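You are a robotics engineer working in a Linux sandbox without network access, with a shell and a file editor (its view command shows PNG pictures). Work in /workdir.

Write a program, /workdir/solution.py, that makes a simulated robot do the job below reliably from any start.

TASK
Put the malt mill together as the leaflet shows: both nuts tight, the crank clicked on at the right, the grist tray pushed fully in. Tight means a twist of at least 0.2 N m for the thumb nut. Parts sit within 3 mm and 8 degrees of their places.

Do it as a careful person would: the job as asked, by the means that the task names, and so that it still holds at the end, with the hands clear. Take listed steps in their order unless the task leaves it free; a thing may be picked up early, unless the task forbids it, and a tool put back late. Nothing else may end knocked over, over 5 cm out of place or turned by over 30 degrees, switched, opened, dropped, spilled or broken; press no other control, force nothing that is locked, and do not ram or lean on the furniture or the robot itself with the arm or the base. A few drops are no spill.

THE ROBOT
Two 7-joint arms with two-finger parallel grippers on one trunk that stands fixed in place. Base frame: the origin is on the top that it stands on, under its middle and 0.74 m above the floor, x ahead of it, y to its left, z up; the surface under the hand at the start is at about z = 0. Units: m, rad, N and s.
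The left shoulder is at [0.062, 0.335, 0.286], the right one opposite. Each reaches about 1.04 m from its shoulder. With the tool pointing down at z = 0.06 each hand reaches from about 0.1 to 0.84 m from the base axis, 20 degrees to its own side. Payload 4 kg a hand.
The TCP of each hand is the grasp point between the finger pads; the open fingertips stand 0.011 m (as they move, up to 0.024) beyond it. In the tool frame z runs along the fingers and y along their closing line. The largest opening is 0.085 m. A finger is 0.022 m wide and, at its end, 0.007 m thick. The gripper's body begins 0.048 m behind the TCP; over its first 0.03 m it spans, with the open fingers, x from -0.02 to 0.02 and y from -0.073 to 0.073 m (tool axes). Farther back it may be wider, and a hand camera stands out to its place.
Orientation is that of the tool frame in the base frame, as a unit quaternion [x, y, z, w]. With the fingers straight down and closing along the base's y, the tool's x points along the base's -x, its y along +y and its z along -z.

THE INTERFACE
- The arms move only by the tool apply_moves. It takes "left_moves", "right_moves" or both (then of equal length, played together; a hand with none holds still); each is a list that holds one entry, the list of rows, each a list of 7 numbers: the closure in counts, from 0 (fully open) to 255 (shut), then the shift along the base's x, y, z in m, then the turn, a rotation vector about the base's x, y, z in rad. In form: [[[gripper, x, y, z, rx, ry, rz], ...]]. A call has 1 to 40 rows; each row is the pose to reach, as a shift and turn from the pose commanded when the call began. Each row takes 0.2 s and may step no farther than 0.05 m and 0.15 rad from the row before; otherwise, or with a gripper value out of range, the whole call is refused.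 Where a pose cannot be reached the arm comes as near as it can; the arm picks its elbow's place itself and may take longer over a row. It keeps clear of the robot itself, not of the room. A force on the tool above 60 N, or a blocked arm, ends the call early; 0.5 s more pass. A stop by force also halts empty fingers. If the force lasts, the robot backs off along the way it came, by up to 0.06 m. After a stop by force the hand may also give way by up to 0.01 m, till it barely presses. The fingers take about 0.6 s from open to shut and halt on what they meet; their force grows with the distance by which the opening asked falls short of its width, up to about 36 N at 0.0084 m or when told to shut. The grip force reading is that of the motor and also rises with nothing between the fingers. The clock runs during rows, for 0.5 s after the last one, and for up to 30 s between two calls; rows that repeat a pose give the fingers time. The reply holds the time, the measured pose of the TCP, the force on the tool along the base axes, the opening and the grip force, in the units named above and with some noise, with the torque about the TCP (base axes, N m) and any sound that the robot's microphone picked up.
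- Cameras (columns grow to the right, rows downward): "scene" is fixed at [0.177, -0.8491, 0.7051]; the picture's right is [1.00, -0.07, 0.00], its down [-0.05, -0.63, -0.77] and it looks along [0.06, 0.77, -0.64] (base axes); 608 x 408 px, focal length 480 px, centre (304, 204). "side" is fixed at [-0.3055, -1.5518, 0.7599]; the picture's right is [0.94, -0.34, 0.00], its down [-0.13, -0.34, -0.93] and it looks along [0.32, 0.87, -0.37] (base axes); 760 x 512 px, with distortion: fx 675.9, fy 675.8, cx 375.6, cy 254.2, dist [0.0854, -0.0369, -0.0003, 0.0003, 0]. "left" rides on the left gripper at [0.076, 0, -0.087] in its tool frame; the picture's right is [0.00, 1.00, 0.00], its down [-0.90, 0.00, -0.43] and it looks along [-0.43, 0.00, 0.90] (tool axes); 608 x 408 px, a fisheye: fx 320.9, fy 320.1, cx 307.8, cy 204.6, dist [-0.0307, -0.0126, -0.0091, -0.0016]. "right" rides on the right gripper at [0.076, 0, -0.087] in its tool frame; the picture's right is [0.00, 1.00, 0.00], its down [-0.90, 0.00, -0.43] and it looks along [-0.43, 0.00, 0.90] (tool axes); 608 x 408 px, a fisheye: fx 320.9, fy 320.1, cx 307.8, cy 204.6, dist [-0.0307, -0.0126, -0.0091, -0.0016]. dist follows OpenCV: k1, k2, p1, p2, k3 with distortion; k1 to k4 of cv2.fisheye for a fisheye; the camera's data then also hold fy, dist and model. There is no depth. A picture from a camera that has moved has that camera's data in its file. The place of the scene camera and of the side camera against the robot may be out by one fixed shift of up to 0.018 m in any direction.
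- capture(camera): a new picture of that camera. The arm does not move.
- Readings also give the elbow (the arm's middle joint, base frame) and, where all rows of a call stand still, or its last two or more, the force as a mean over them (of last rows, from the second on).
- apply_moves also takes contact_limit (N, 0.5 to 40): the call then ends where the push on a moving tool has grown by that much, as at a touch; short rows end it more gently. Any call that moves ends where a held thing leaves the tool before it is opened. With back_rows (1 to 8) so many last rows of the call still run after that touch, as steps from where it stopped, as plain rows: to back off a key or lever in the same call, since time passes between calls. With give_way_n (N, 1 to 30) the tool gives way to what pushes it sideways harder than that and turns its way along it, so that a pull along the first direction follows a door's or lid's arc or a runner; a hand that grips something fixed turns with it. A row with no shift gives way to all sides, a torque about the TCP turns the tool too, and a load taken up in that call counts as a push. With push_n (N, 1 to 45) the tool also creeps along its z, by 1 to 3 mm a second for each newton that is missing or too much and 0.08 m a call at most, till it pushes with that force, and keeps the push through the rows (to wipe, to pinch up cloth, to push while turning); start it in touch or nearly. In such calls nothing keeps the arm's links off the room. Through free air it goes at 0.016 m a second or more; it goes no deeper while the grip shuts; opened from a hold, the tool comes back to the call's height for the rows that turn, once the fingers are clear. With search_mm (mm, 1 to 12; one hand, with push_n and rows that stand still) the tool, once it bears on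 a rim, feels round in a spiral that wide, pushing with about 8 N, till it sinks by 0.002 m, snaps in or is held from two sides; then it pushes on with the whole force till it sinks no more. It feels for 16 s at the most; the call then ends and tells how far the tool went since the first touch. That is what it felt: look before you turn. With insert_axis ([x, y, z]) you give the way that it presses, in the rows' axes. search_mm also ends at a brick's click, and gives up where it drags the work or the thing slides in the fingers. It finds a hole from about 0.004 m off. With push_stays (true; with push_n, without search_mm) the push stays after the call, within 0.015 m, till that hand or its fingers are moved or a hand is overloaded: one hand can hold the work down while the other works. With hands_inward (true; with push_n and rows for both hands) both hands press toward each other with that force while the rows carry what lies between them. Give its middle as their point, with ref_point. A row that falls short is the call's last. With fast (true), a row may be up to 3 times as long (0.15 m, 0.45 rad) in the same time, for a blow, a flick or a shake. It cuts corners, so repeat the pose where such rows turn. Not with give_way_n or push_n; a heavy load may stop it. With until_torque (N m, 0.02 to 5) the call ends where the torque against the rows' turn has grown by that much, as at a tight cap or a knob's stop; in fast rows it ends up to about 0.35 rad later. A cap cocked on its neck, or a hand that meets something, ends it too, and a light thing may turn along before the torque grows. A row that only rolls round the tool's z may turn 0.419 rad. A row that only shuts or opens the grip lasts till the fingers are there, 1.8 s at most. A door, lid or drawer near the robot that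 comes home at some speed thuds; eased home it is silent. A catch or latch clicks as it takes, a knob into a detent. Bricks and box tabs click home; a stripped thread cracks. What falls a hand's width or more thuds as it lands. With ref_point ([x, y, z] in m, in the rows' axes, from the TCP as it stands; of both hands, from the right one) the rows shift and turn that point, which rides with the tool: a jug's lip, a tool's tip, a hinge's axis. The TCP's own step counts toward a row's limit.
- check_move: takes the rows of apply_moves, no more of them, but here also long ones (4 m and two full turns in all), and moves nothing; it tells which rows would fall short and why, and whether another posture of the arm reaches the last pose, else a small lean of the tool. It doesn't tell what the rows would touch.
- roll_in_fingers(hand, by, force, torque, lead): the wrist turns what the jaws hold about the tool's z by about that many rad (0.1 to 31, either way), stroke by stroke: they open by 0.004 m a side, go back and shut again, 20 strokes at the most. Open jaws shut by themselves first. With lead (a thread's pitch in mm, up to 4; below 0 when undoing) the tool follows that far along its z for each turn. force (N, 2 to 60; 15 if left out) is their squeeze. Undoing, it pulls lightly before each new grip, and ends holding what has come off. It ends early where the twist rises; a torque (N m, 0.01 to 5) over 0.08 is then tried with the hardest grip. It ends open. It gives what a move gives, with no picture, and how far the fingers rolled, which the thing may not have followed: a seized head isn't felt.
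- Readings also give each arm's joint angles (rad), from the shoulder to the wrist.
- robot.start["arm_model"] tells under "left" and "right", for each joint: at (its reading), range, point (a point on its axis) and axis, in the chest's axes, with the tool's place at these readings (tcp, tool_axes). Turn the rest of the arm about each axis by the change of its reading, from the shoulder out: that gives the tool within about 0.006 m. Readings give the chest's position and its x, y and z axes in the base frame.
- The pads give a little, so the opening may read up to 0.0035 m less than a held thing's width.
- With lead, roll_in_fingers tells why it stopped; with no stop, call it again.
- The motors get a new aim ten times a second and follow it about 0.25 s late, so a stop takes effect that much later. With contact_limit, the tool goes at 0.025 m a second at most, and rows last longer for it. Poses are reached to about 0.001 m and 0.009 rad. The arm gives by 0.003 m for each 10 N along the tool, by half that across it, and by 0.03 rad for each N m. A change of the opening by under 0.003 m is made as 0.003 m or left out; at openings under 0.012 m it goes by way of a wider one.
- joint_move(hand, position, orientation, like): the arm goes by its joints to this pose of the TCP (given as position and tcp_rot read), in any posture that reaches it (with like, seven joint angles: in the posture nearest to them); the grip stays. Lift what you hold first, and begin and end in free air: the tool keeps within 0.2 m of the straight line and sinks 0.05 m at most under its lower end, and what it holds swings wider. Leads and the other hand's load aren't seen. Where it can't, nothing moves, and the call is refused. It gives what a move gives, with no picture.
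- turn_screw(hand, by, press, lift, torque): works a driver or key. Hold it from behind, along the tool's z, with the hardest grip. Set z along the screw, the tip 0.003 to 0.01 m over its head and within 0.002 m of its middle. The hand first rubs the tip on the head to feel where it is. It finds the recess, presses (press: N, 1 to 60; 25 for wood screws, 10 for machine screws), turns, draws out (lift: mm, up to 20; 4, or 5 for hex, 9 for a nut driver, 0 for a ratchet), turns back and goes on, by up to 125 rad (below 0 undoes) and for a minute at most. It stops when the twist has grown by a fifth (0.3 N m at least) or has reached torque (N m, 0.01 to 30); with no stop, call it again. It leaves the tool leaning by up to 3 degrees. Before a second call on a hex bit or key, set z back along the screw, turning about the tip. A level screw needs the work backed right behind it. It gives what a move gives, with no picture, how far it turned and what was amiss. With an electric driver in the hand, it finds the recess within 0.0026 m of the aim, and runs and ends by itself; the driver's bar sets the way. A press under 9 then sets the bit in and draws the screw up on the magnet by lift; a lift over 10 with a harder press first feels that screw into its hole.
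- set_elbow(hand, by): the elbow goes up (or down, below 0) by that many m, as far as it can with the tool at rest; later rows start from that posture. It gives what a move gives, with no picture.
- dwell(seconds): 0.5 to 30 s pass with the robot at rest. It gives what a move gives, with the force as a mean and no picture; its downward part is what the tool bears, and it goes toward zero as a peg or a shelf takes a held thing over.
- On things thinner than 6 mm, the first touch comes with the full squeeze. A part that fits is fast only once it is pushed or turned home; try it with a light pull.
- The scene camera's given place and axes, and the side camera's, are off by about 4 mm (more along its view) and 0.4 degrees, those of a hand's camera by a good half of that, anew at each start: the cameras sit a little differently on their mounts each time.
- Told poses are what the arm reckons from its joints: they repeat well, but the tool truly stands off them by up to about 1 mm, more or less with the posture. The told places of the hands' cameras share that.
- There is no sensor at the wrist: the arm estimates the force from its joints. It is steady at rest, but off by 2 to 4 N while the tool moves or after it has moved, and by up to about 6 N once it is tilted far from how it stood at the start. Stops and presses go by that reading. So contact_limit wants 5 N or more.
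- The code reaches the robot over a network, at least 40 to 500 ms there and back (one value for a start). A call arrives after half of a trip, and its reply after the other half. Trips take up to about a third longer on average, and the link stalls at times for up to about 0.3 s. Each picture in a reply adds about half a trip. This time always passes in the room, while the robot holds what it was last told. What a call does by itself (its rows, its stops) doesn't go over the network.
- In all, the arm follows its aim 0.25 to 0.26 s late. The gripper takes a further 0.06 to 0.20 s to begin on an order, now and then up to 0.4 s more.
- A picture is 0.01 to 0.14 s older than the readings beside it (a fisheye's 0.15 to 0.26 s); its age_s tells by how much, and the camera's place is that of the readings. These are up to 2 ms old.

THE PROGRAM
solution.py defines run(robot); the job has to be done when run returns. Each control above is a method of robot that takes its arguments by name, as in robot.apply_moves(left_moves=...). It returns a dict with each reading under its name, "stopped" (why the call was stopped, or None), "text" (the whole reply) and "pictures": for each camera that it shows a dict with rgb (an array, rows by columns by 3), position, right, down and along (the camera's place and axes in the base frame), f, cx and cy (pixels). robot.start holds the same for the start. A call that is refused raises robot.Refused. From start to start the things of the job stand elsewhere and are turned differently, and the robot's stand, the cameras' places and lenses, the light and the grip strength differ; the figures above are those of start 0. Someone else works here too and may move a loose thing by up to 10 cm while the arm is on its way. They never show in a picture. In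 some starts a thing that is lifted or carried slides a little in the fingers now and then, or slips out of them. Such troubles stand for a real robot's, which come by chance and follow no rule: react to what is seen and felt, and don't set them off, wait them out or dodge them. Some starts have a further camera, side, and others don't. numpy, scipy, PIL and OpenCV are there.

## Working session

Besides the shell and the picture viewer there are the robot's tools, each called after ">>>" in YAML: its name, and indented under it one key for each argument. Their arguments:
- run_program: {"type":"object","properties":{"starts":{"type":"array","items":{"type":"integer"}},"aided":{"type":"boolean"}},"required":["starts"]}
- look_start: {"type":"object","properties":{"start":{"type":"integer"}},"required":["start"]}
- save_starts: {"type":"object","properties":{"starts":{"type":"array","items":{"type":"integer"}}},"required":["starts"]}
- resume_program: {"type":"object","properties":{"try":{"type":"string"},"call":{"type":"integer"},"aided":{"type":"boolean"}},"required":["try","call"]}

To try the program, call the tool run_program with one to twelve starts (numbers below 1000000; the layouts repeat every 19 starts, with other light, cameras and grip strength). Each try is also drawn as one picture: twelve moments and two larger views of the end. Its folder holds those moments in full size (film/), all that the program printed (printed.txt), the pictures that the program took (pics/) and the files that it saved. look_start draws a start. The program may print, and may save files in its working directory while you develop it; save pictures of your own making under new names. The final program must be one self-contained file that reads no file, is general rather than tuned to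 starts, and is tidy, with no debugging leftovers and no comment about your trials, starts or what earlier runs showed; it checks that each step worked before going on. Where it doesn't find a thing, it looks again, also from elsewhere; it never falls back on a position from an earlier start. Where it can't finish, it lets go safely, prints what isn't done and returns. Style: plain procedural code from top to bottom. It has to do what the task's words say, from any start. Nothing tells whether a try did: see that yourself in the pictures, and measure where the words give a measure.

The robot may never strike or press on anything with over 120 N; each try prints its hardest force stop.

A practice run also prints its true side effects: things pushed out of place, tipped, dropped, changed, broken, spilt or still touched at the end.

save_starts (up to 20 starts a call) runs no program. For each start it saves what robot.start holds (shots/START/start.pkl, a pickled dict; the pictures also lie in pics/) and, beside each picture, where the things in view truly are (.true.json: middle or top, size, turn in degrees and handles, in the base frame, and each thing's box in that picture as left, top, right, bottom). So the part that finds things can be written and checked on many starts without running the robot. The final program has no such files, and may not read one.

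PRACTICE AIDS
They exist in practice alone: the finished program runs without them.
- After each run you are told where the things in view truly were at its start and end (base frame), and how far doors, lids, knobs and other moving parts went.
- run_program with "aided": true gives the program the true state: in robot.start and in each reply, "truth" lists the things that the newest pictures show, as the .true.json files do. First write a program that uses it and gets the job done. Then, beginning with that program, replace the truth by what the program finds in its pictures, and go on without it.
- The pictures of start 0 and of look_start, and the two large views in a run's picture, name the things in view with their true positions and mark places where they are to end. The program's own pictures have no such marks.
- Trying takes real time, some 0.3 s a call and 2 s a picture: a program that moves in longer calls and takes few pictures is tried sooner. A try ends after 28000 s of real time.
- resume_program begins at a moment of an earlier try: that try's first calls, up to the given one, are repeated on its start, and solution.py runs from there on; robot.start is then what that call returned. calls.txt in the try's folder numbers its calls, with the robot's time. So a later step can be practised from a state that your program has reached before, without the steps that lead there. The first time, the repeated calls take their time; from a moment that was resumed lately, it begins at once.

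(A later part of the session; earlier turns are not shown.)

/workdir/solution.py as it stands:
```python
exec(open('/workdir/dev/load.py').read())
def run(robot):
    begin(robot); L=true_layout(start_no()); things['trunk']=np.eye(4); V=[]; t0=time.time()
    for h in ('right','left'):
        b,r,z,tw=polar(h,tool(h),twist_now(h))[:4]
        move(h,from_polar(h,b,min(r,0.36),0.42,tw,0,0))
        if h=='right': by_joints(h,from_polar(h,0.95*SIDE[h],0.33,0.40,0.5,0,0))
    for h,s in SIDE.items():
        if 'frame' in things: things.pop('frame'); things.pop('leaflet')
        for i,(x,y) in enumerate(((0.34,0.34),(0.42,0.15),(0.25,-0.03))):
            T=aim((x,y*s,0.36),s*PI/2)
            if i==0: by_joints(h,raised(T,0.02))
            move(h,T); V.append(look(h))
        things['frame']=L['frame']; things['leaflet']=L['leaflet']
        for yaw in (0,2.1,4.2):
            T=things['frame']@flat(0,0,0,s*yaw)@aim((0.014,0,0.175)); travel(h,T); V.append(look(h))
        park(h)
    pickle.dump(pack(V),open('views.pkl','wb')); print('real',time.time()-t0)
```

```bash
cd /workdir && for r in 007 008 010 011 012; do echo "=== $r"; cat runs/${r}_start10/solution.py; cut -c1-260 runs/${r}_start10/printed.txt | tail -22; done; ls pics
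```

```text
=== 007
exec(open('/workdir/dev/mot.py').read())
def run(robot):
    init(robot); D=np.radians
    F=flat(0.3463,-0.0804)
    h='left'
    z=0.002+tip(0.062)
    pick(h,aim((0.284,-0.031,z),D(-17)),0.078,'cap1')
    put(h,F@aim((0,-0.04,0.098+z),D(90)),0.035,'cap1'); leave(h,0.072,'cap1')
    home(h); h='right'
    pick(h,aim((0.234,0.322,z),D(-8)),0.08,'cap2',high=0.2)
    put(h,F@aim((0,0.04,0.098+z),D(-90)),0.035,'cap2',high=0.2); leave(h,0.072,'cap2')
    z=0.003+tip(0.025)
    pick(h,aim((0.403,0.023,z),D(-90)),0.045,'nut1')
    put(h,F@aim((-0.021,0.04,0.110+z),D(0)),0.024,'nut1')
    for i in range(6):
        r=note(robot.roll_in_fingers(hand=h,by=31,force=15,torque=0.25,lead=1.0)); show(h,'roll'); extra(r); print({k:v for k,v in r.items() if not k.startswith(('left','right','chest','text','truth'))})
        r=robot.capture(camera='scene'); print([t for t in truth(r,'nut')])
        if i==1: break
    dump()
down left t 110.7 p [0.3461, -0.1201, 0.1215] yaw 90.0 lean [ 0.003 -0.003] F [0.3, -2.5, 0.5] T [0.29, 0.07, 0.07] w 0.0 g 25.6 q [ 0.71  0.78 -0.53  1.44  0.43  1.04  0.24] stop stopped in row 8 (left hand): the force on the tool changed by as much as was as
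  short by [-0.2    0.3    2.975]
cap2 at right t 144.1 p [0.2347, 0.3221, 0.02] yaw -8.0 lean [0. 0.] F [0.1, 0.5, 0.5] T [-0.01, -0.27, 0.21] w 0.0801 g 0.0 q [ 1.09  1.26 -0.74  0.79  0.73  1.28  1.39] stop None
gripped right t 145.9 p [0.2344, 0.322, 0.0209] yaw -8.0 lean [0.006 0.002] F [-0.5, -0.2, 2.8] T [-0.06, -0.25, 0.1] w 0.0621 g 35.2 q [ 1.08  1.26 -0.74  0.81  0.73  1.26  1.39] stop None
lift right t 148.0 p [0.2342, 0.3219, 0.0497] yaw -8.0 lean [-0.002  0.   ] F [-1.6, -0.8, -1.4] T [0.29, -0.32, -0.11] w 0.0621 g 34.4 q [ 1.09  1.23 -0.74  0.77  0.72  1.33  1.4 ] stop None
cap2 pre right t 158.2 p [0.3464, -0.0402, 0.1534] yaw -90.2 lean [-0.  0.] F [-0.3, 0.1, -1.1] T [0.04, -0.26, 0.11] w 0.0621 g 34.9 q [ 0.36  0.5  -0.61  1.86  0.36  0.9   0.44] stop None
down right t 161.0 p [0.3463, -0.0409, 0.1195] yaw -90.2 lean [-0.001 -0.001] F [0.0, -0.1, 1.3] T [0.14, -0.22, 0.19] w 0.0621 g 35.2 q [ 0.39  0.55 -0.57  1.9   0.41  0.8   0.39] stop stopped in row 8 (right hand): the force on the tool changed by as much as
  short by [ 0.    -0.5    0.975]
nut1 at right t 176.3 p [0.4036, 0.023, 0.0272] yaw -90.1 lean [ 0.004 -0.001] F [-0.8, 0.0, 1.0] T [0.08, -0.15, 0.08] w 0.0444 g 0.0 q [ 0.52  0.84 -0.45  1.68  0.51  0.73  0.35] stop None
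gripped right t 177.6 p [0.403, 0.023, 0.0264] yaw -90.2 lean [-0.004 -0.001] F [-1.0, -0.1, 0.7] T [0.16, -0.22, 0.12] w 0.0248 g 34.8 q [ 0.52  0.85 -0.45  1.68  0.51  0.74  0.35] stop None
lift right t 179.8 p [0.4035, 0.023, 0.0577] yaw -90.2 lean [ 0.004 -0.001] F [-0.8, 0.9, -0.6] T [-0.13, -0.3, 0.01] w 0.0248 g 34.4 q [ 0.5   0.79 -0.48  1.66  0.48  0.8   0.38] stop None
nut1 pre right t 191.0 p [0.325, -0.0402, 0.1607] yaw -0.2 lean [0.006 0.006] F [-0.6, -0.2, 0.1] T [0.14, -0.28, 0.16] w 0.0248 g 35.1 q [ 0.14  0.6  -1.01  1.88  0.59  1.    1.73] stop None
down right t 193.3 p [0.3262, -0.0405, 0.1428] yaw 0.2 lean [ 0.002 -0.006] F [1.2, 0.1, 1.3] T [0.21, 0.02, 0.21] w 0.0248 g 35.0 q [ 0.17  0.62 -0.98  1.92  0.64  0.95  1.7 ] stop stopped in row 6 (right hand): the force on the tool changed by as much as was
  short by [ 0.9    -0.1     5.8718]
roll right t 258.8 p [0.3256, -0.0404, 0.1403] yaw -310.1 lean [-0.007  0.006] F [-1.0, 0.6, -0.4] T [0.01, -0.32, 0.23] w 0.0381 g 0.2 q [ 1.2   0.45  0.51  1.94 -0.29  0.83 -2.81] stop None
   >> stops so far: 2, the hardest at 69 N | fingers rolled: 17.977 | strokes: 6
{'stopped': None, 't': 258.8, 'stops so far': '2, the hardest at 69 N', 'fingers rolled': 17.977, 'strokes': 6, 'pictures': {}}
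[{'name': 'thumb nut', 'centre': [0.326, -0.04, 0.121], 'size': [0.025, 0.025, 0.014], 'yaw': -70.0, 'tilt': 0, 'foot_top_z': [0.114, 0.128]}, {'name': 'thumb nut', 'centre': [0.207, -0.079, 0.007], 'size': [0.025, 0.025, 0.014], 'yaw': -155.0, 'tilt': 0, 'foo
roll right t 320.1 p [0.326, -0.0401, 0.1388] yaw -349.6 lean [0.007 0.011] F [-1.0, 0.3, 1.8] T [0.13, -0.41, 0.06] w 0.0381 g 0.1 q [ 1.58  0.64  1.15  1.96 -0.71  1.02 -3.05] stop None
   >> stops so far: 2, the hardest at 69 N | fingers rolled: 13.265 | strokes: 5
{'stopped': None, 't': 320.1, 'stops so far': '2, the hardest at 69 N', 'fingers rolled': 13.265, 'strokes': 5, 'pictures': {}}
[{'name': 'thumb nut', 'centre': [0.326, -0.04, 0.118], 'size': [0.025, 0.025, 0.014], 'yaw': -109.0, 'tilt': 0, 'foot_top_z': [0.111, 0.125]}, {'name': 'thumb nut', 'centre': [0.207, -0.079, 0.007], 'size': [0.025, 0.025, 0.014], 'yaw': -155.0, 'tilt': 0, 'fo
=== 008
exec(open('/workdir/dev/mot.py').read())
def run(robot):
    init(robot); D=np.radians
    F=flat(0.3463,-0.0804); h='right'; S['grip'][h]=counts(0.038)
    print(robot.start['text'][:0])
    for i in range(3):
        r=note(robot.roll_in_fingers(hand=h,by=31,force=15,torque=0.25,lead=1.0)); show(h,'roll'); print(other(r)); where('nut')
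        if r['stopped']: print(r['text']); break
    move(h,shifted(tool(h),dz=0.06)); home(h)
    h='left'
    z=0.0045+tip(0.062)
    G=aim((0.284,-0.031,0.0055),D(-17),0.35)@pose((0,0,-tip(0.062)))
    G=shifted(G,*(np.array([np.cos(D(-17)),np.sin(D(-17))])*0.002))
    pick(h,G,0.076,'cap1')
    rel=inv(flat(0.284,-0.031,D(-17)))@G
    put(h,F@flat(0,-0.04,D(90),0.098)@rel,0.035,'cap1'); leave(h,0.072,'cap1')
    z=0.003+tip(0.025)
    pick(h,aim((0.207,-0.079,z),D(0)),0.045,'nut2')
    put(h,F@aim((-0.021,-0.04,0.110+z),D(0)),0.024,'nut2')
    for i in range(4):
        r=note(robot.roll_in_fingers(hand=h,by=31,force=15,torque=0.25,lead=1.0)); show(h,'roll'); print(other(r)); where('nut')
        if r['stopped']: print(r['text']); break
    S['grip'][h]=counts(0.038)
    move(h,shifted(tool(h),dz=0.06)); home(h)
    dump()
left_force: [-0.2, -0.3, -0.7]
left_mean force: [-0.14, -0.56, -0.76]
left_ft_torque: [-0.08, 0.02, 0.09]
left_width: 0.0381
left_grip_force: 0.1
left_joint angles: [-1.606, -0.862, -2.124, 1.473, -0.754, 1.22, 2.103]
left_elbow: [0.056, 0.0072, 0.556]
right_position: [0.2504, -0.5998, 0.3799]
right_tcp_rot: [0.707, 0.708, -0.001, 0.003]
right_force: [0.5, 1.2, 1.4]
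right_mean force: [0.54, 1.18, 1.47]
right_ft_torque: [-0.1, -0.09, 0.07]
right_width: 0.0381
right_grip_force: 0.0
right_joint angles: [-0.693, 0.028, 0.278, 1.597, -0.007, 1.511, 2.543]
right_elbow: [0.0671, -0.343, 0.706]
chest position: [-0.0002, 0.0001, 0.2859]
chest axes: [[1.0, 0.0, 0.0], [0.0, 1.0, 0.0], [0.0, 0.0, 1.0]]
stops so far: 2, the hardest at 69 N
fingers rolled: 5.62
strokes: 4
stopped: the twist at the wrist rose to the torque asked for
=== 010
exec(open('/workdir/dev/load.py').read())
def run(robot):
    begin(robot); things.update(true_layout(10)); F=things['frame']=flat(0.3463,-0.0804)
    things['crank']=flat(0.282,-0.2704,0.011,np.radians(-39.2))
    for n,p in {'roller':(0,0,91.5),'plate':(21,0,68),'cap 1':(0,40,98),'cap 2':(0,-40,98),'nut 1':(-21,40,110),'nut 2':(-21,-40,110),'hopper':(21,0,110),'guard':(21,0,174)}.items(): things[n]=F@flat(*np.array(p)*MM)
    park('right'); brief('right','parked')
    h,way,goal=choose('crank',[(F@pose((0,-0.0556,0.0915),(0,a,0)),abs(a)/2) for a in (0,0.2,-0.2)])
    print(h,way,goal)
    G=things['crank']@way['tool']
    print(travel(h,raised(G,0.05))); set_fingers(h,way['open']*MM); shot(h,'crank_hover'); move(h,G,0.02); settle(h,G); brief(h,'at')
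    set_fingers(h,0); brief(h,'grip'); move(h,raised(G,0.03),0.015); shot(h,'crank_lift')
    P=goal@way['tool']; pre=flat(0,-0.028)@P
    print(travel(h,flat(0,-0.045)@P,('crank',way['tool']))); settle(h,pre); brief(h,'pre'); shot(h,'crank_pre'); where('crank'); where('roller')
    for lim in (10,10,10):
        move(h,flat(0,0.012)@P,0.004,contact_limit=lim); brief(h,'push'); print('  short by',(tool(h)[:3,3]-P[:3,3])/MM,turn_of(tool(h)@inv(P))); shot(h,'crank_in'); where('crank')
    print(state['readings']['text'][-400:])
    dump()
None
at r t 738.1 p [0.3053, -0.3437, 0.0288] tw -2.1 -2.1 F [-1.3, 0.6, -0.3] T [-0.13, -0.32, 0.03] w 0.0384 q [-0.3  0.6 -0.1  2.3 -0.1  0.4 -2. ]  {}
grip r t 739.4 p [0.3048, -0.3437, 0.0288] tw -2.1 -2.1 F [-1.5, 0.9, -0.3] T [-0.1, -0.31, 0.02] w 0.0216 q [-0.3  0.6 -0.1  2.3 -0.1  0.4 -2. ]  {}
None
pre r t 748.3 p [0.4125, -0.206, 0.0966] tw -1.9 -1.8 F [-0.4, -0.8, -0.8] T [0.19, -0.28, -0.02] w 0.0216 q [ 0.1  0.7 -0.2  1.7  0.   1.2 -1.9]  {}
   truth crank [([0.376, -0.195, 0.086], 0.0, 90, [0.067, 0.106])]
   truth roller [([0.347, -0.09, 0.092], 180.0, 90, [0.072, 0.112])]
push r t 752.5 p [0.413, -0.1785, 0.0963] tw -1.9 -1.9 F [-1.4, -1.9, -0.5] T [0.04, -0.23, -0.05] w 0.0216 q [ 0.2  0.7 -0.2  1.6  0.   1.2 -2. ] stopped in row 11 (right hand): the force on the tool changed by as much as was asked; the {}
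  short by [ 0.6505 -0.5    -0.417 ] [-0.0028  0.0014  0.0006]
   truth crank [([0.377, -0.168, 0.085], 0.0, 90, [0.066, 0.105])]
push r t 754.8 p [0.4127, -0.1785, 0.0965] tw -1.9 -1.9 F [-1.3, -1.5, -0.4] T [0.2, -0.33, -0.04] w 0.0216 q [ 0.2  0.7 -0.2  1.6  0.   1.2 -2. ] stopped in row 4 (right hand): the force on the tool changed by as much as was asked; the  {}
  short by [ 0.3505 -0.5    -0.217 ] [-0.0019  0.0001 -0.0025]
   truth crank [([0.377, -0.168, 0.086], 0.0, 90, [0.066, 0.105])]
push r t 757.1 p [0.4131, -0.1783, 0.0965] tw -1.9 -1.9 F [-1.5, -2.4, -1.0] T [0.32, -0.31, -0.03] w 0.0216 q [ 0.2  0.7 -0.2  1.6  0.   1.2 -2. ] stopped in row 5 (right hand): the force on the tool changed by as much as was asked; the  {}
  short by [ 0.7505 -0.3    -0.217 ] [-0.0014  0.0001  0.0003]
   truth crank [([0.377, -0.168, 0.086], 0.0, 90, [0.067, 0.105])]
t_elbow: [0.3378, -0.291, 0.6]
right joints allow a turn about the tool's z of: [2.269, -6.109]
chest position: [-0.0002, 0.0001, 0.2859]
chest axes: [[1.0, 0.0, 0.0], [0.0, 1.0, 0.0], [0.0, 0.0, 1.0]]
stops so far: 2, the hardest at 69 N
stopped in row 5 (right hand): the force on the tool changed by as much as was asked; the commanded pose now lies on the row's line, as far along as the tool got
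=== 011
exec(open('/workdir/dev/load.py').read())
def other(r): return {k:v for k,v in r.items() if not k.startswith(('left','right','chest','text','truth','pictures','stops so','stopped'))}
def run(robot):
    begin(robot); h='right'; state['closure'][h]=255.
    P=tool(h)
    for lim in (16,22,30):
        move(h,flat(0,0.012)@P,0.004,contact_limit=lim); brief(h,'push'); print('  moved',(tool(h)[:3,3]-P[:3,3])/MM,turn_of(tool(h)@inv(P)),other(state['readings'])); where('crank')
    move(h,P); brief(h,'back')
    move(h,flat(0,-0.003)@P,0.002,contact_limit=6); brief(h,'pull');where('crank')
    move(h,P)
    set_fingers(h,0.04); brief(h,'open'); where('crank'); shot(h,'crank_rel')
    move(h,flat(0,-0.05)@P,0.01); where('crank'); shot(h,'crank_rel2'); print(other(state['readings']))
    call('dwell',seconds=3); where('crank');  where('roller')
    dump()
push r t 759.0 p [0.4134, -0.1767, 0.0964] tw -1.9 -1.9 F [-1.5, -2.3, -0.1] T [0.3, -0.28, -0.32] w 0.0216 q [ 0.2  0.7 -0.2  1.6  0.   1.2 -2. ] stopped in row 6 (right hand): the force on the tool changed by as much as was asked; the  {'heard': 'snap'}
  moved [0.3 1.5 0.2] [-0.0011 -0.0028  0.0089] {'t': 759.0, 'arm_model': {'left': {'at': [0.28658, 0.16441, -0.41975, 1.46503, 0.0665, 1.52699, 2.43753], 'range': [[-3.05433, 3.05433], [-2.19911, 2.19911], [-3.05433, 3.05433], [0.03491, 2.53073], [-3.05433, 3
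   truth crank [([0.377, -0.166, 0.086], 1.0, 90, [0.067, 0.105])]
push r t 761.3 p [0.4135, -0.1764, 0.0961] tw -1.9 -1.9 F [-1.4, -18.7, 1.8] T [0.25, -0.14, 0.16] w 0.0216 q [ 0.2  0.7 -0.2  1.6  0.   1.2 -2. ]  {'heard': 'snap'}
  moved [ 0.4  1.8 -0.1] [-0.008   0.0042  0.0103] {'t': 761.3, 'arm_model': {'left': {'at': [0.28658, 0.16441, -0.41975, 1.46503, 0.0665, 1.52699, 2.43753], 'range': [[-3.05433, 3.05433], [-2.19911, 2.19911], [-3.05433, 3.05433], [0.03491, 2.53073], [-3.05433
   truth crank [([0.377, -0.166, 0.086], 1.0, 90, [0.066, 0.105])]
push r t 763.6 p [0.4135, -0.1759, 0.0959] tw -2.0 -1.9 F [-1.7, -31.8, 2.4] T [-0.04, -0.07, 0.44] w 0.0216 q [ 0.2  0.7 -0.2  1.6  0.   1.2 -2. ]  {'heard': 'snap'}
  moved [ 0.4  2.3 -0.3] [-0.0263  0.0058  0.0125] {'t': 763.6, 'arm_model': {'left': {'at': [0.28658, 0.16441, -0.41975, 1.46503, 0.0665, 1.52699, 2.43753], 'range': [[-3.05433, 3.05433], [-2.19911, 2.19911], [-3.05433, 3.05433], [0.03491, 2.53073], [-3.05433
   truth crank [([0.377, -0.166, 0.086], 1.0, 90, [0.066, 0.105])]
back r t 765.1 p [0.4132, -0.176, 0.0957] tw -1.9 -1.9 F [-1.8, -30.6, 1.3] T [-0.2, -0.15, 0.57] w 0.0216 q [ 0.2  0.7 -0.2  1.6  0.   1.2 -2. ]  {'heard': 'snap'}
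pull r t 767.0 p [0.4132, -0.176, 0.0955] tw -1.9 -1.9 F [0.5, -23.6, -1.9] T [-0.16, -0.27, 0.48] w 0.0216 q [ 0.2  0.7 -0.2  1.6  0.   1.2 -1.9]  {'heard': 'snap'}
   truth crank [([0.377, -0.166, 0.085], 1.0, 90, [0.066, 0.105])]
open r t 770.5 p [0.4132, -0.1761, 0.0954] tw -1.9 -1.9 F [-0.6, -1.4, 0.2] T [0.37, -0.14, -0.16] w 0.0405 q [ 0.2  0.7 -0.2  1.6  0.   1.2 -1.9]  {'heard': 'snap'}
   truth crank [([0.342, -0.167, 0.062], 180.0, 90, [0.02, 0.105])]
   truth crank [([0.342, -0.167, 0.062], 180.0, 90, [0.02, 0.105])]
{'t': 773.7, 'arm_model': {'left': {'at': [0.28658, 0.16441, -0.41975, 1.46503, 0.0665, 1.52699, 2.43753], 'range': [[-3.05433, 3.05433], [-2.19911, 2.19911], [-3.05433, 3.05433], [0.03491, 2.53073], [-3.05433, 3.05433], [-2.04204, 2.04204], [-3.05433, 3.05433
   truth crank [([0.342, -0.167, 0.062], 180.0, 90, [0.02, 0.105])]
   truth roller [([0.347, -0.09, 0.092], 180.0, 90, [0.072, 0.111])]
=== 012
exec(open('/workdir/dev/load.py').read())
def txt(): print('   >>',' | '.join(l for l in state['readings']['text'].split('\n') if not l.startswith(('t:','left','right_','chest','right joints','stops so'))))
def take(name,h,way):
    G=things[name]@way['tool']
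    print(travel(h,raised(G,0.05))); set_fingers(h,way['open']*MM); shot(h,name+'_hover'); move(h,G,0.02); settle(h,G); brief(h,'at')
    set_fingers(h,0); brief(h,'grip'); move(h,raised(G,0.03),0.015); shot(h,name+'_lift')
def run(robot):
    begin(robot); things.update(true_layout(10)); F=things['frame']=flat(0.3463,-0.0804)
    for n,p in {'roller':(0,0,91.5),'plate':(21,0,68),'cap 1':(0,40,98),'cap 2':(0,-40,98),'nut 1':(-21,40,110),'nut 2':(-21,-40,110),'hopper':(21,0,110),'guard':(21,0,174)}.items(): things[n]=F@flat(*np.array(p)*MM)
    things['crank']=F@pose((0,-0.0545,0.0915),(0,PI/2,0))
    h='right'
    way=grasp((60,-45,0),PI/2,21.4,30,5,0.55)
    G=F@flat(-0.06,-0.0545,0.0315)@way['tool']
    print('clear',clearance(hand_shape(51),G,['crank']))
    set_fingers(h,0.051)
    travel(h,flat(0,-0.05,0.02)@G); shot(h,'hang'); move(h,G,0.01,contact_limit=10); brief(h,'hang'); set_fingers(h,0.021); brief(h,'hang'); where('crank'); set_fingers(h,0.05); move(h,flat(0,-0.05,0.02)@G); where('crank'); shot(h,'hang2')
    h,way,goal=choose('tray',free_spots('tray')); print(h,way['cost'],goal[:3,3])
    take('tray',h,way); P=goal@way['tool']
    print(travel(h,raised(P,0.015),('tray',way['tool']))); move(h,raised(P,-0.003),0.005,contact_limit=10); brief(h,'down'); set_fingers(h,way['open']*MM); things['tray']=goal; move(h,raised(P,0.05)); where('tray')
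    h2,way,goal=choose('tray',[(F@flat(-0.027,0,0.004),0)]); print(h2,way['cost'])
    if h2!=h: park(h)
    h=h2
    take('tray',h,way); P=goal@way['tool']
    pre=flat(-0.08,0,0.0015)@P
    print(travel(h,raised(pre,0.015),('tray',way['tool']))); settle(h,pre); shot(h,'tray_pre'); where('tray')
    move(h,raised(P,0.0015),0.005,contact_limit=10); brief(h,'in'); txt(); where('tray'); move(h,raised(P,-0.001),0.005,contact_limit=10)
    set_fingers(h,0.028); where('tray'); move(h,flat(-0.03,0,0)@tool(h)); set_fingers(h,0.0)
    Q=F@aim((-0.0685-0.011,0,0.016),0,0.2)@flat(0,0,-fingertip(0))
    print('clear',clearance(hand_shape(0),Q,['tray']))
    move(h,flat(-0.04,0)@Q); shot(h,'tray_push')
    for lim in (10,20):
        move(h,flat(0.008,0)@Q,0.005,contact_limit=lim); brief(h,'push'); txt(); print((tool(h)[:3,3]-Q[:3,3])/MM); where('tray')
    move(h,flat(-0.04,0,0.02)@Q); brief(h,'back'); print((tool(h)[:3,3]-Q[:3,3])/MM); shot(h,'tray_done'); where('tray')
    park(h)
    dump()
right 0.0
None
at r t 833.8 p [0.2417, 0.06, 0.0386] tw 1.6 2.0 F [0.3, 0.1, 0.0] T [0.1, -0.13, -0.02] w 0.0281 q [ 0.5  1.  -1.1  1.9  1.1  1.   1. ]  {}
grip r t 835.1 p [0.2418, 0.06, 0.0384] tw 1.6 2.0 F [0.3, 0.2, 0.0] T [0.08, -0.12, -0.01] w 0.008 q [ 0.5  1.  -1.1  1.9  1.1  1.   1. ]  {}
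None
   truth tray [([0.228, -0.08, 0.026], -90.0, 0, [0.006, 0.046])]
in r t 851.7 p [0.2616, -0.0805, 0.0438] tw 1.9 2.2 F [-1.1, 0.5, -0.3] T [-0.08, -0.4, 0.11] w 0.008 q [ 0.2  0.9 -1.1  2.2  1.2  0.8  1.1]  {}
   >> 
   truth tray [([0.308, -0.08, 0.026], -90.0, 0, [0.006, 0.046])]
   truth tray [([0.308, -0.08, 0.024], -90.0, 0, [0.004, 0.044])]
clear 0.009849398926393263
push r t 862.5 p [0.2625, -0.0799, 0.0397] tw 1.7 2.1 F [-2.4, 0.5, 0.0] T [0.09, -0.36, 0.01] w 0.0 q [ 0.4  0.8 -1.   2.3  1.4  0.8  0.7] stopped in row 12 (right hand): the force on the tool changed by as much as was asked; the {}
   >> stopped in row 12 (right hand): the force on the tool changed by as much as was asked; the commanded pose now lies on the row's line, as far along as the tool got
[0.4648 0.5    0.1947]
   truth tray [([0.335, -0.081, 0.024], -90.0, 0, [0.004, 0.044])]
push r t 864.6 p [0.2633, -0.0796, 0.0399] tw 1.7 2.1 F [-15.6, -0.2, 2.6] T [0.12, -0.14, 0.04] w 0.0 q [ 0.4  0.8 -1.   2.3  1.4  0.8  0.7]  {}
   >> 
[1.2648 0.8    0.3947]
   truth tray [([0.336, -0.081, 0.024], -90.0, 0, [0.004, 0.044])]
back r t 866.7 p [0.229, -0.081, 0.0591] tw 1.5 1.9 F [0.2, 1.3, -0.3] T [0.03, -0.23, -0.13] w 0.0 q [ 0.5  0.7 -1.   2.4  1.3  0.8  0.6]  {}
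[-33.0352  -0.6     19.5947]
   truth tray [([0.335, -0.081, 0.024], -90.0, 0, [0.004, 0.044])]
leaf0.png
leaf1.png
leaf2.png
leaf3.png
leaf4.png
leaf5.png
leaf6.png
m.png
m1.png
m2.png
m_right.png
m_scene.png
v.png
```

```bash
cd /workdir && python3 -c "
import cv2
for i in range(7): print(i,cv2.imread(f'pics/leaf{i}.png').shape)"; grep -v '^left\|^right\|^chest' runs/008_start10/printed.txt | cut -c1-330 | head -60; grep '^roll' runs/008_start10/printed.txt | cut -c1-250
```

```text
0 (816, 1216, 3)
1 (816, 1216, 3)
2 (816, 1216, 3)
3 (816, 1216, 3)
4 (816, 1216, 3)
5 (816, 1216, 3)
6 (816, 1216, 3)

roll t 369.6 p [0.3264, -0.0406, 0.1376] yaw -202 F [0.2, 0.5, 0.5] T [-0.05, -0.08, 0.11] w 0.0381 q [ 1.1  0.4  0.4  1.9 -0.2  0.8 -1. ] stop the twist at the wrist rose to the torque asked for
{'fingers rolled': 6.51, 'strokes': 5}
   truth [([0.326, -0.04, 0.117], -142.0, 0, [0.11, 0.124]), ([0.207, -0.079, 0.007], -155.0, 0, [0.0, 0.014])]
t: 369.6
stops so far: 2, the hardest at 69 N
fingers rolled: 6.51
strokes: 5
stopped: the twist at the wrist rose to the torque asked for
cap1 at t 397.1 p [0.2799, -0.03, 0.0227] yaw -17 F [0.1, -1.0, -0.4] T [0.27, 0.08, 0.12] w 0.0763 q [-1.6 -0.7 -2.7  2.2 -0.4  0.1  2.7] stop 
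gripped t 398.9 p [0.2797, -0.0295, 0.0231] yaw -17 F [-0.6, -1.4, 0.1] T [0.31, 0.03, 0.26] w 0.0621 q [-1.6 -0.7 -2.7  2.2 -0.4  0.1  2.7] stop 
lift t 401.0 p [0.2802, -0.0293, 0.0529] yaw -17 F [-1.0, 0.5, -0.8] T [0.0, -0.07, 0.05] w 0.0621 q [-1.6 -0.6 -2.6  2.2 -0.4  0.2  2.7] stop 
cap1 pre t 414.3 p [0.3466, -0.1243, 0.1554] yaw 90 F [-0.4, -0.6, -4.5] T [0.29, -0.13, 0.1] w 0.0621 q [-1.7 -1.1 -2.   1.  -0.7  1.7  1. ] stop 
down t 416.7 p [0.3465, -0.1246, 0.1317] yaw 90 F [0.6, -0.6, -5.0] T [-0.21, 0.04, -0.06] w 0.0621 q [-1.7 -1.1 -2.   1.  -0.7  1.7  1. ] stop stopped in row 7 (left hand): the force on the tool changed by as much as was asked; the c
  short by [ 0.2     0.1522 10.7981]
nut2 at t 434.5 p [0.207, -0.079, 0.0265] yaw 0 F [0.2, -0.2, -0.5] T [0.05, 0.09, 0.12] w 0.0444 q [-1.5 -0.8 -2.4  1.9 -0.8  0.7  2.7] stop 
gripped t 435.8 p [0.2063, -0.0791, 0.0263] yaw 0 F [0.6, -0.1, 0.0] T [0.04, 0.1, 0.01] w 0.0252 q [-1.5 -0.8 -2.4  1.9 -0.8  0.7  2.7] stop 
lift t 438.0 p [0.2071, -0.0787, 0.0578] yaw 0 F [-1.5, 2.1, -1.0] T [-0.18, -0.16, 0.02] w 0.0252 q [-1.5 -0.8 -2.4  1.9 -0.7  0.8  2.6] stop 
nut2 pre t 448.5 p [0.3245, -0.1205, 0.1604] yaw 0 F [-1.3, 1.3, -2.0] T [-0.14, -0.01, 0.13] w 0.0252 q [-1.7 -0.8 -2.3  1.4 -0.6  1.2  2.6] stop 
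down t 450.8 p [0.3255, -0.1201, 0.1422] yaw 0 F [3.4, -0.4, 0.0] T [0.01, 0.38, 0.1] w 0.0252 q [-1.7 -0.8 -2.3  1.5 -0.6  1.2  2.6] stop stopped in row 6 (left hand): the force on the tool changed by as much as was asked; the c
  short by [0.2    0.3    5.2718]
roll t 523.1 p [0.3262, -0.1203, 0.1408] yaw -31 F [-0.3, 0.4, -3.1] T [-0.06, 0.01, 0.1] w 0.0381 q [-1.8 -0.7 -2.5  1.5 -0.5  1.1  3.1] stop 
{'fingers rolled': 16.232, 'strokes': 6}
   truth [([0.326, -0.04, 0.117], -142.0, 0, [0.11, 0.124]), ([0.326, -0.12, 0.121], -1.0, 0, [0.114, 0.128])]
roll t 595.4 p [0.3258, -0.1202, 0.1376] yaw -31 F [0.7, -0.7, 1.1] T [0.05, 0.13, 0.14] w 0.0381 q [-1.8 -0.7 -2.5  1.5 -0.5  1.1  3.1] stop 
{'fingers rolled': 15.708, 'strokes': 6}
   truth [([0.326, -0.04, 0.117], -142.0, 0, [0.11, 0.124]), ([0.326, -0.12, 0.118], 180.0, 0, [0.111, 0.125])]
roll t 635.5 p [0.3259, -0.1198, 0.1372] yaw 35 F [-0.2, -0.3, -0.7] T [-0.08, 0.02, 0.09] w 0.0381 q [-1.6 -0.9 -2.1  1.5 -0.8  1.2  2.1] stop the twist at the wrist rose to the torque asked for
{'fingers rolled': 5.62, 'strokes': 4}
   truth [([0.326, -0.04, 0.117], -142.0, 0, [0.11, 0.124]), ([0.326, -0.12, 0.117], -175.0, 0, [0.11, 0.124])]
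t: 635.5
stops so far: 2, the hardest at 69 N
fingers rolled: 5.62
strokes: 4
stopped: the twist at the wrist rose to the torque asked for
roll t 369.6 p [0.3264, -0.0406, 0.1376] yaw -202 F [0.2, 0.5, 0.5] T [-0.05, -0.08, 0.11] w 0.0381 q [ 1.1  0.4  0.4  1.9 -0.2  0.8 -1. ] stop the twist at the wrist rose to the torque asked for
roll t 523.1 p [0.3262, -0.1203, 0.1408] yaw -31 F [-0.3, 0.4, -3.1] T [-0.06, 0.01, 0.1] w 0.0381 q [-1.8 -0.7 -2.5  1.5 -0.5  1.1  3.1] stop 
roll t 595.4 p [0.3258, -0.1202, 0.1376] yaw -31 F [0.7, -0.7, 1.1] T [0.05, 0.13, 0.14] w 0.0381 q [-1.8 -0.7 -2.5  1.5 -0.5  1.1  3.1] stop 
roll t 635.5 p [0.3259, -0.1198, 0.1372] yaw 35 F [-0.2, -0.3, -0.7] T [-0.08, 0.02, 0.09] w 0.0381 q [-1.6 -0.9 -2.1  1.5 -0.8  1.2  2.1] stop the twist at the wrist rose to the torque asked for
```

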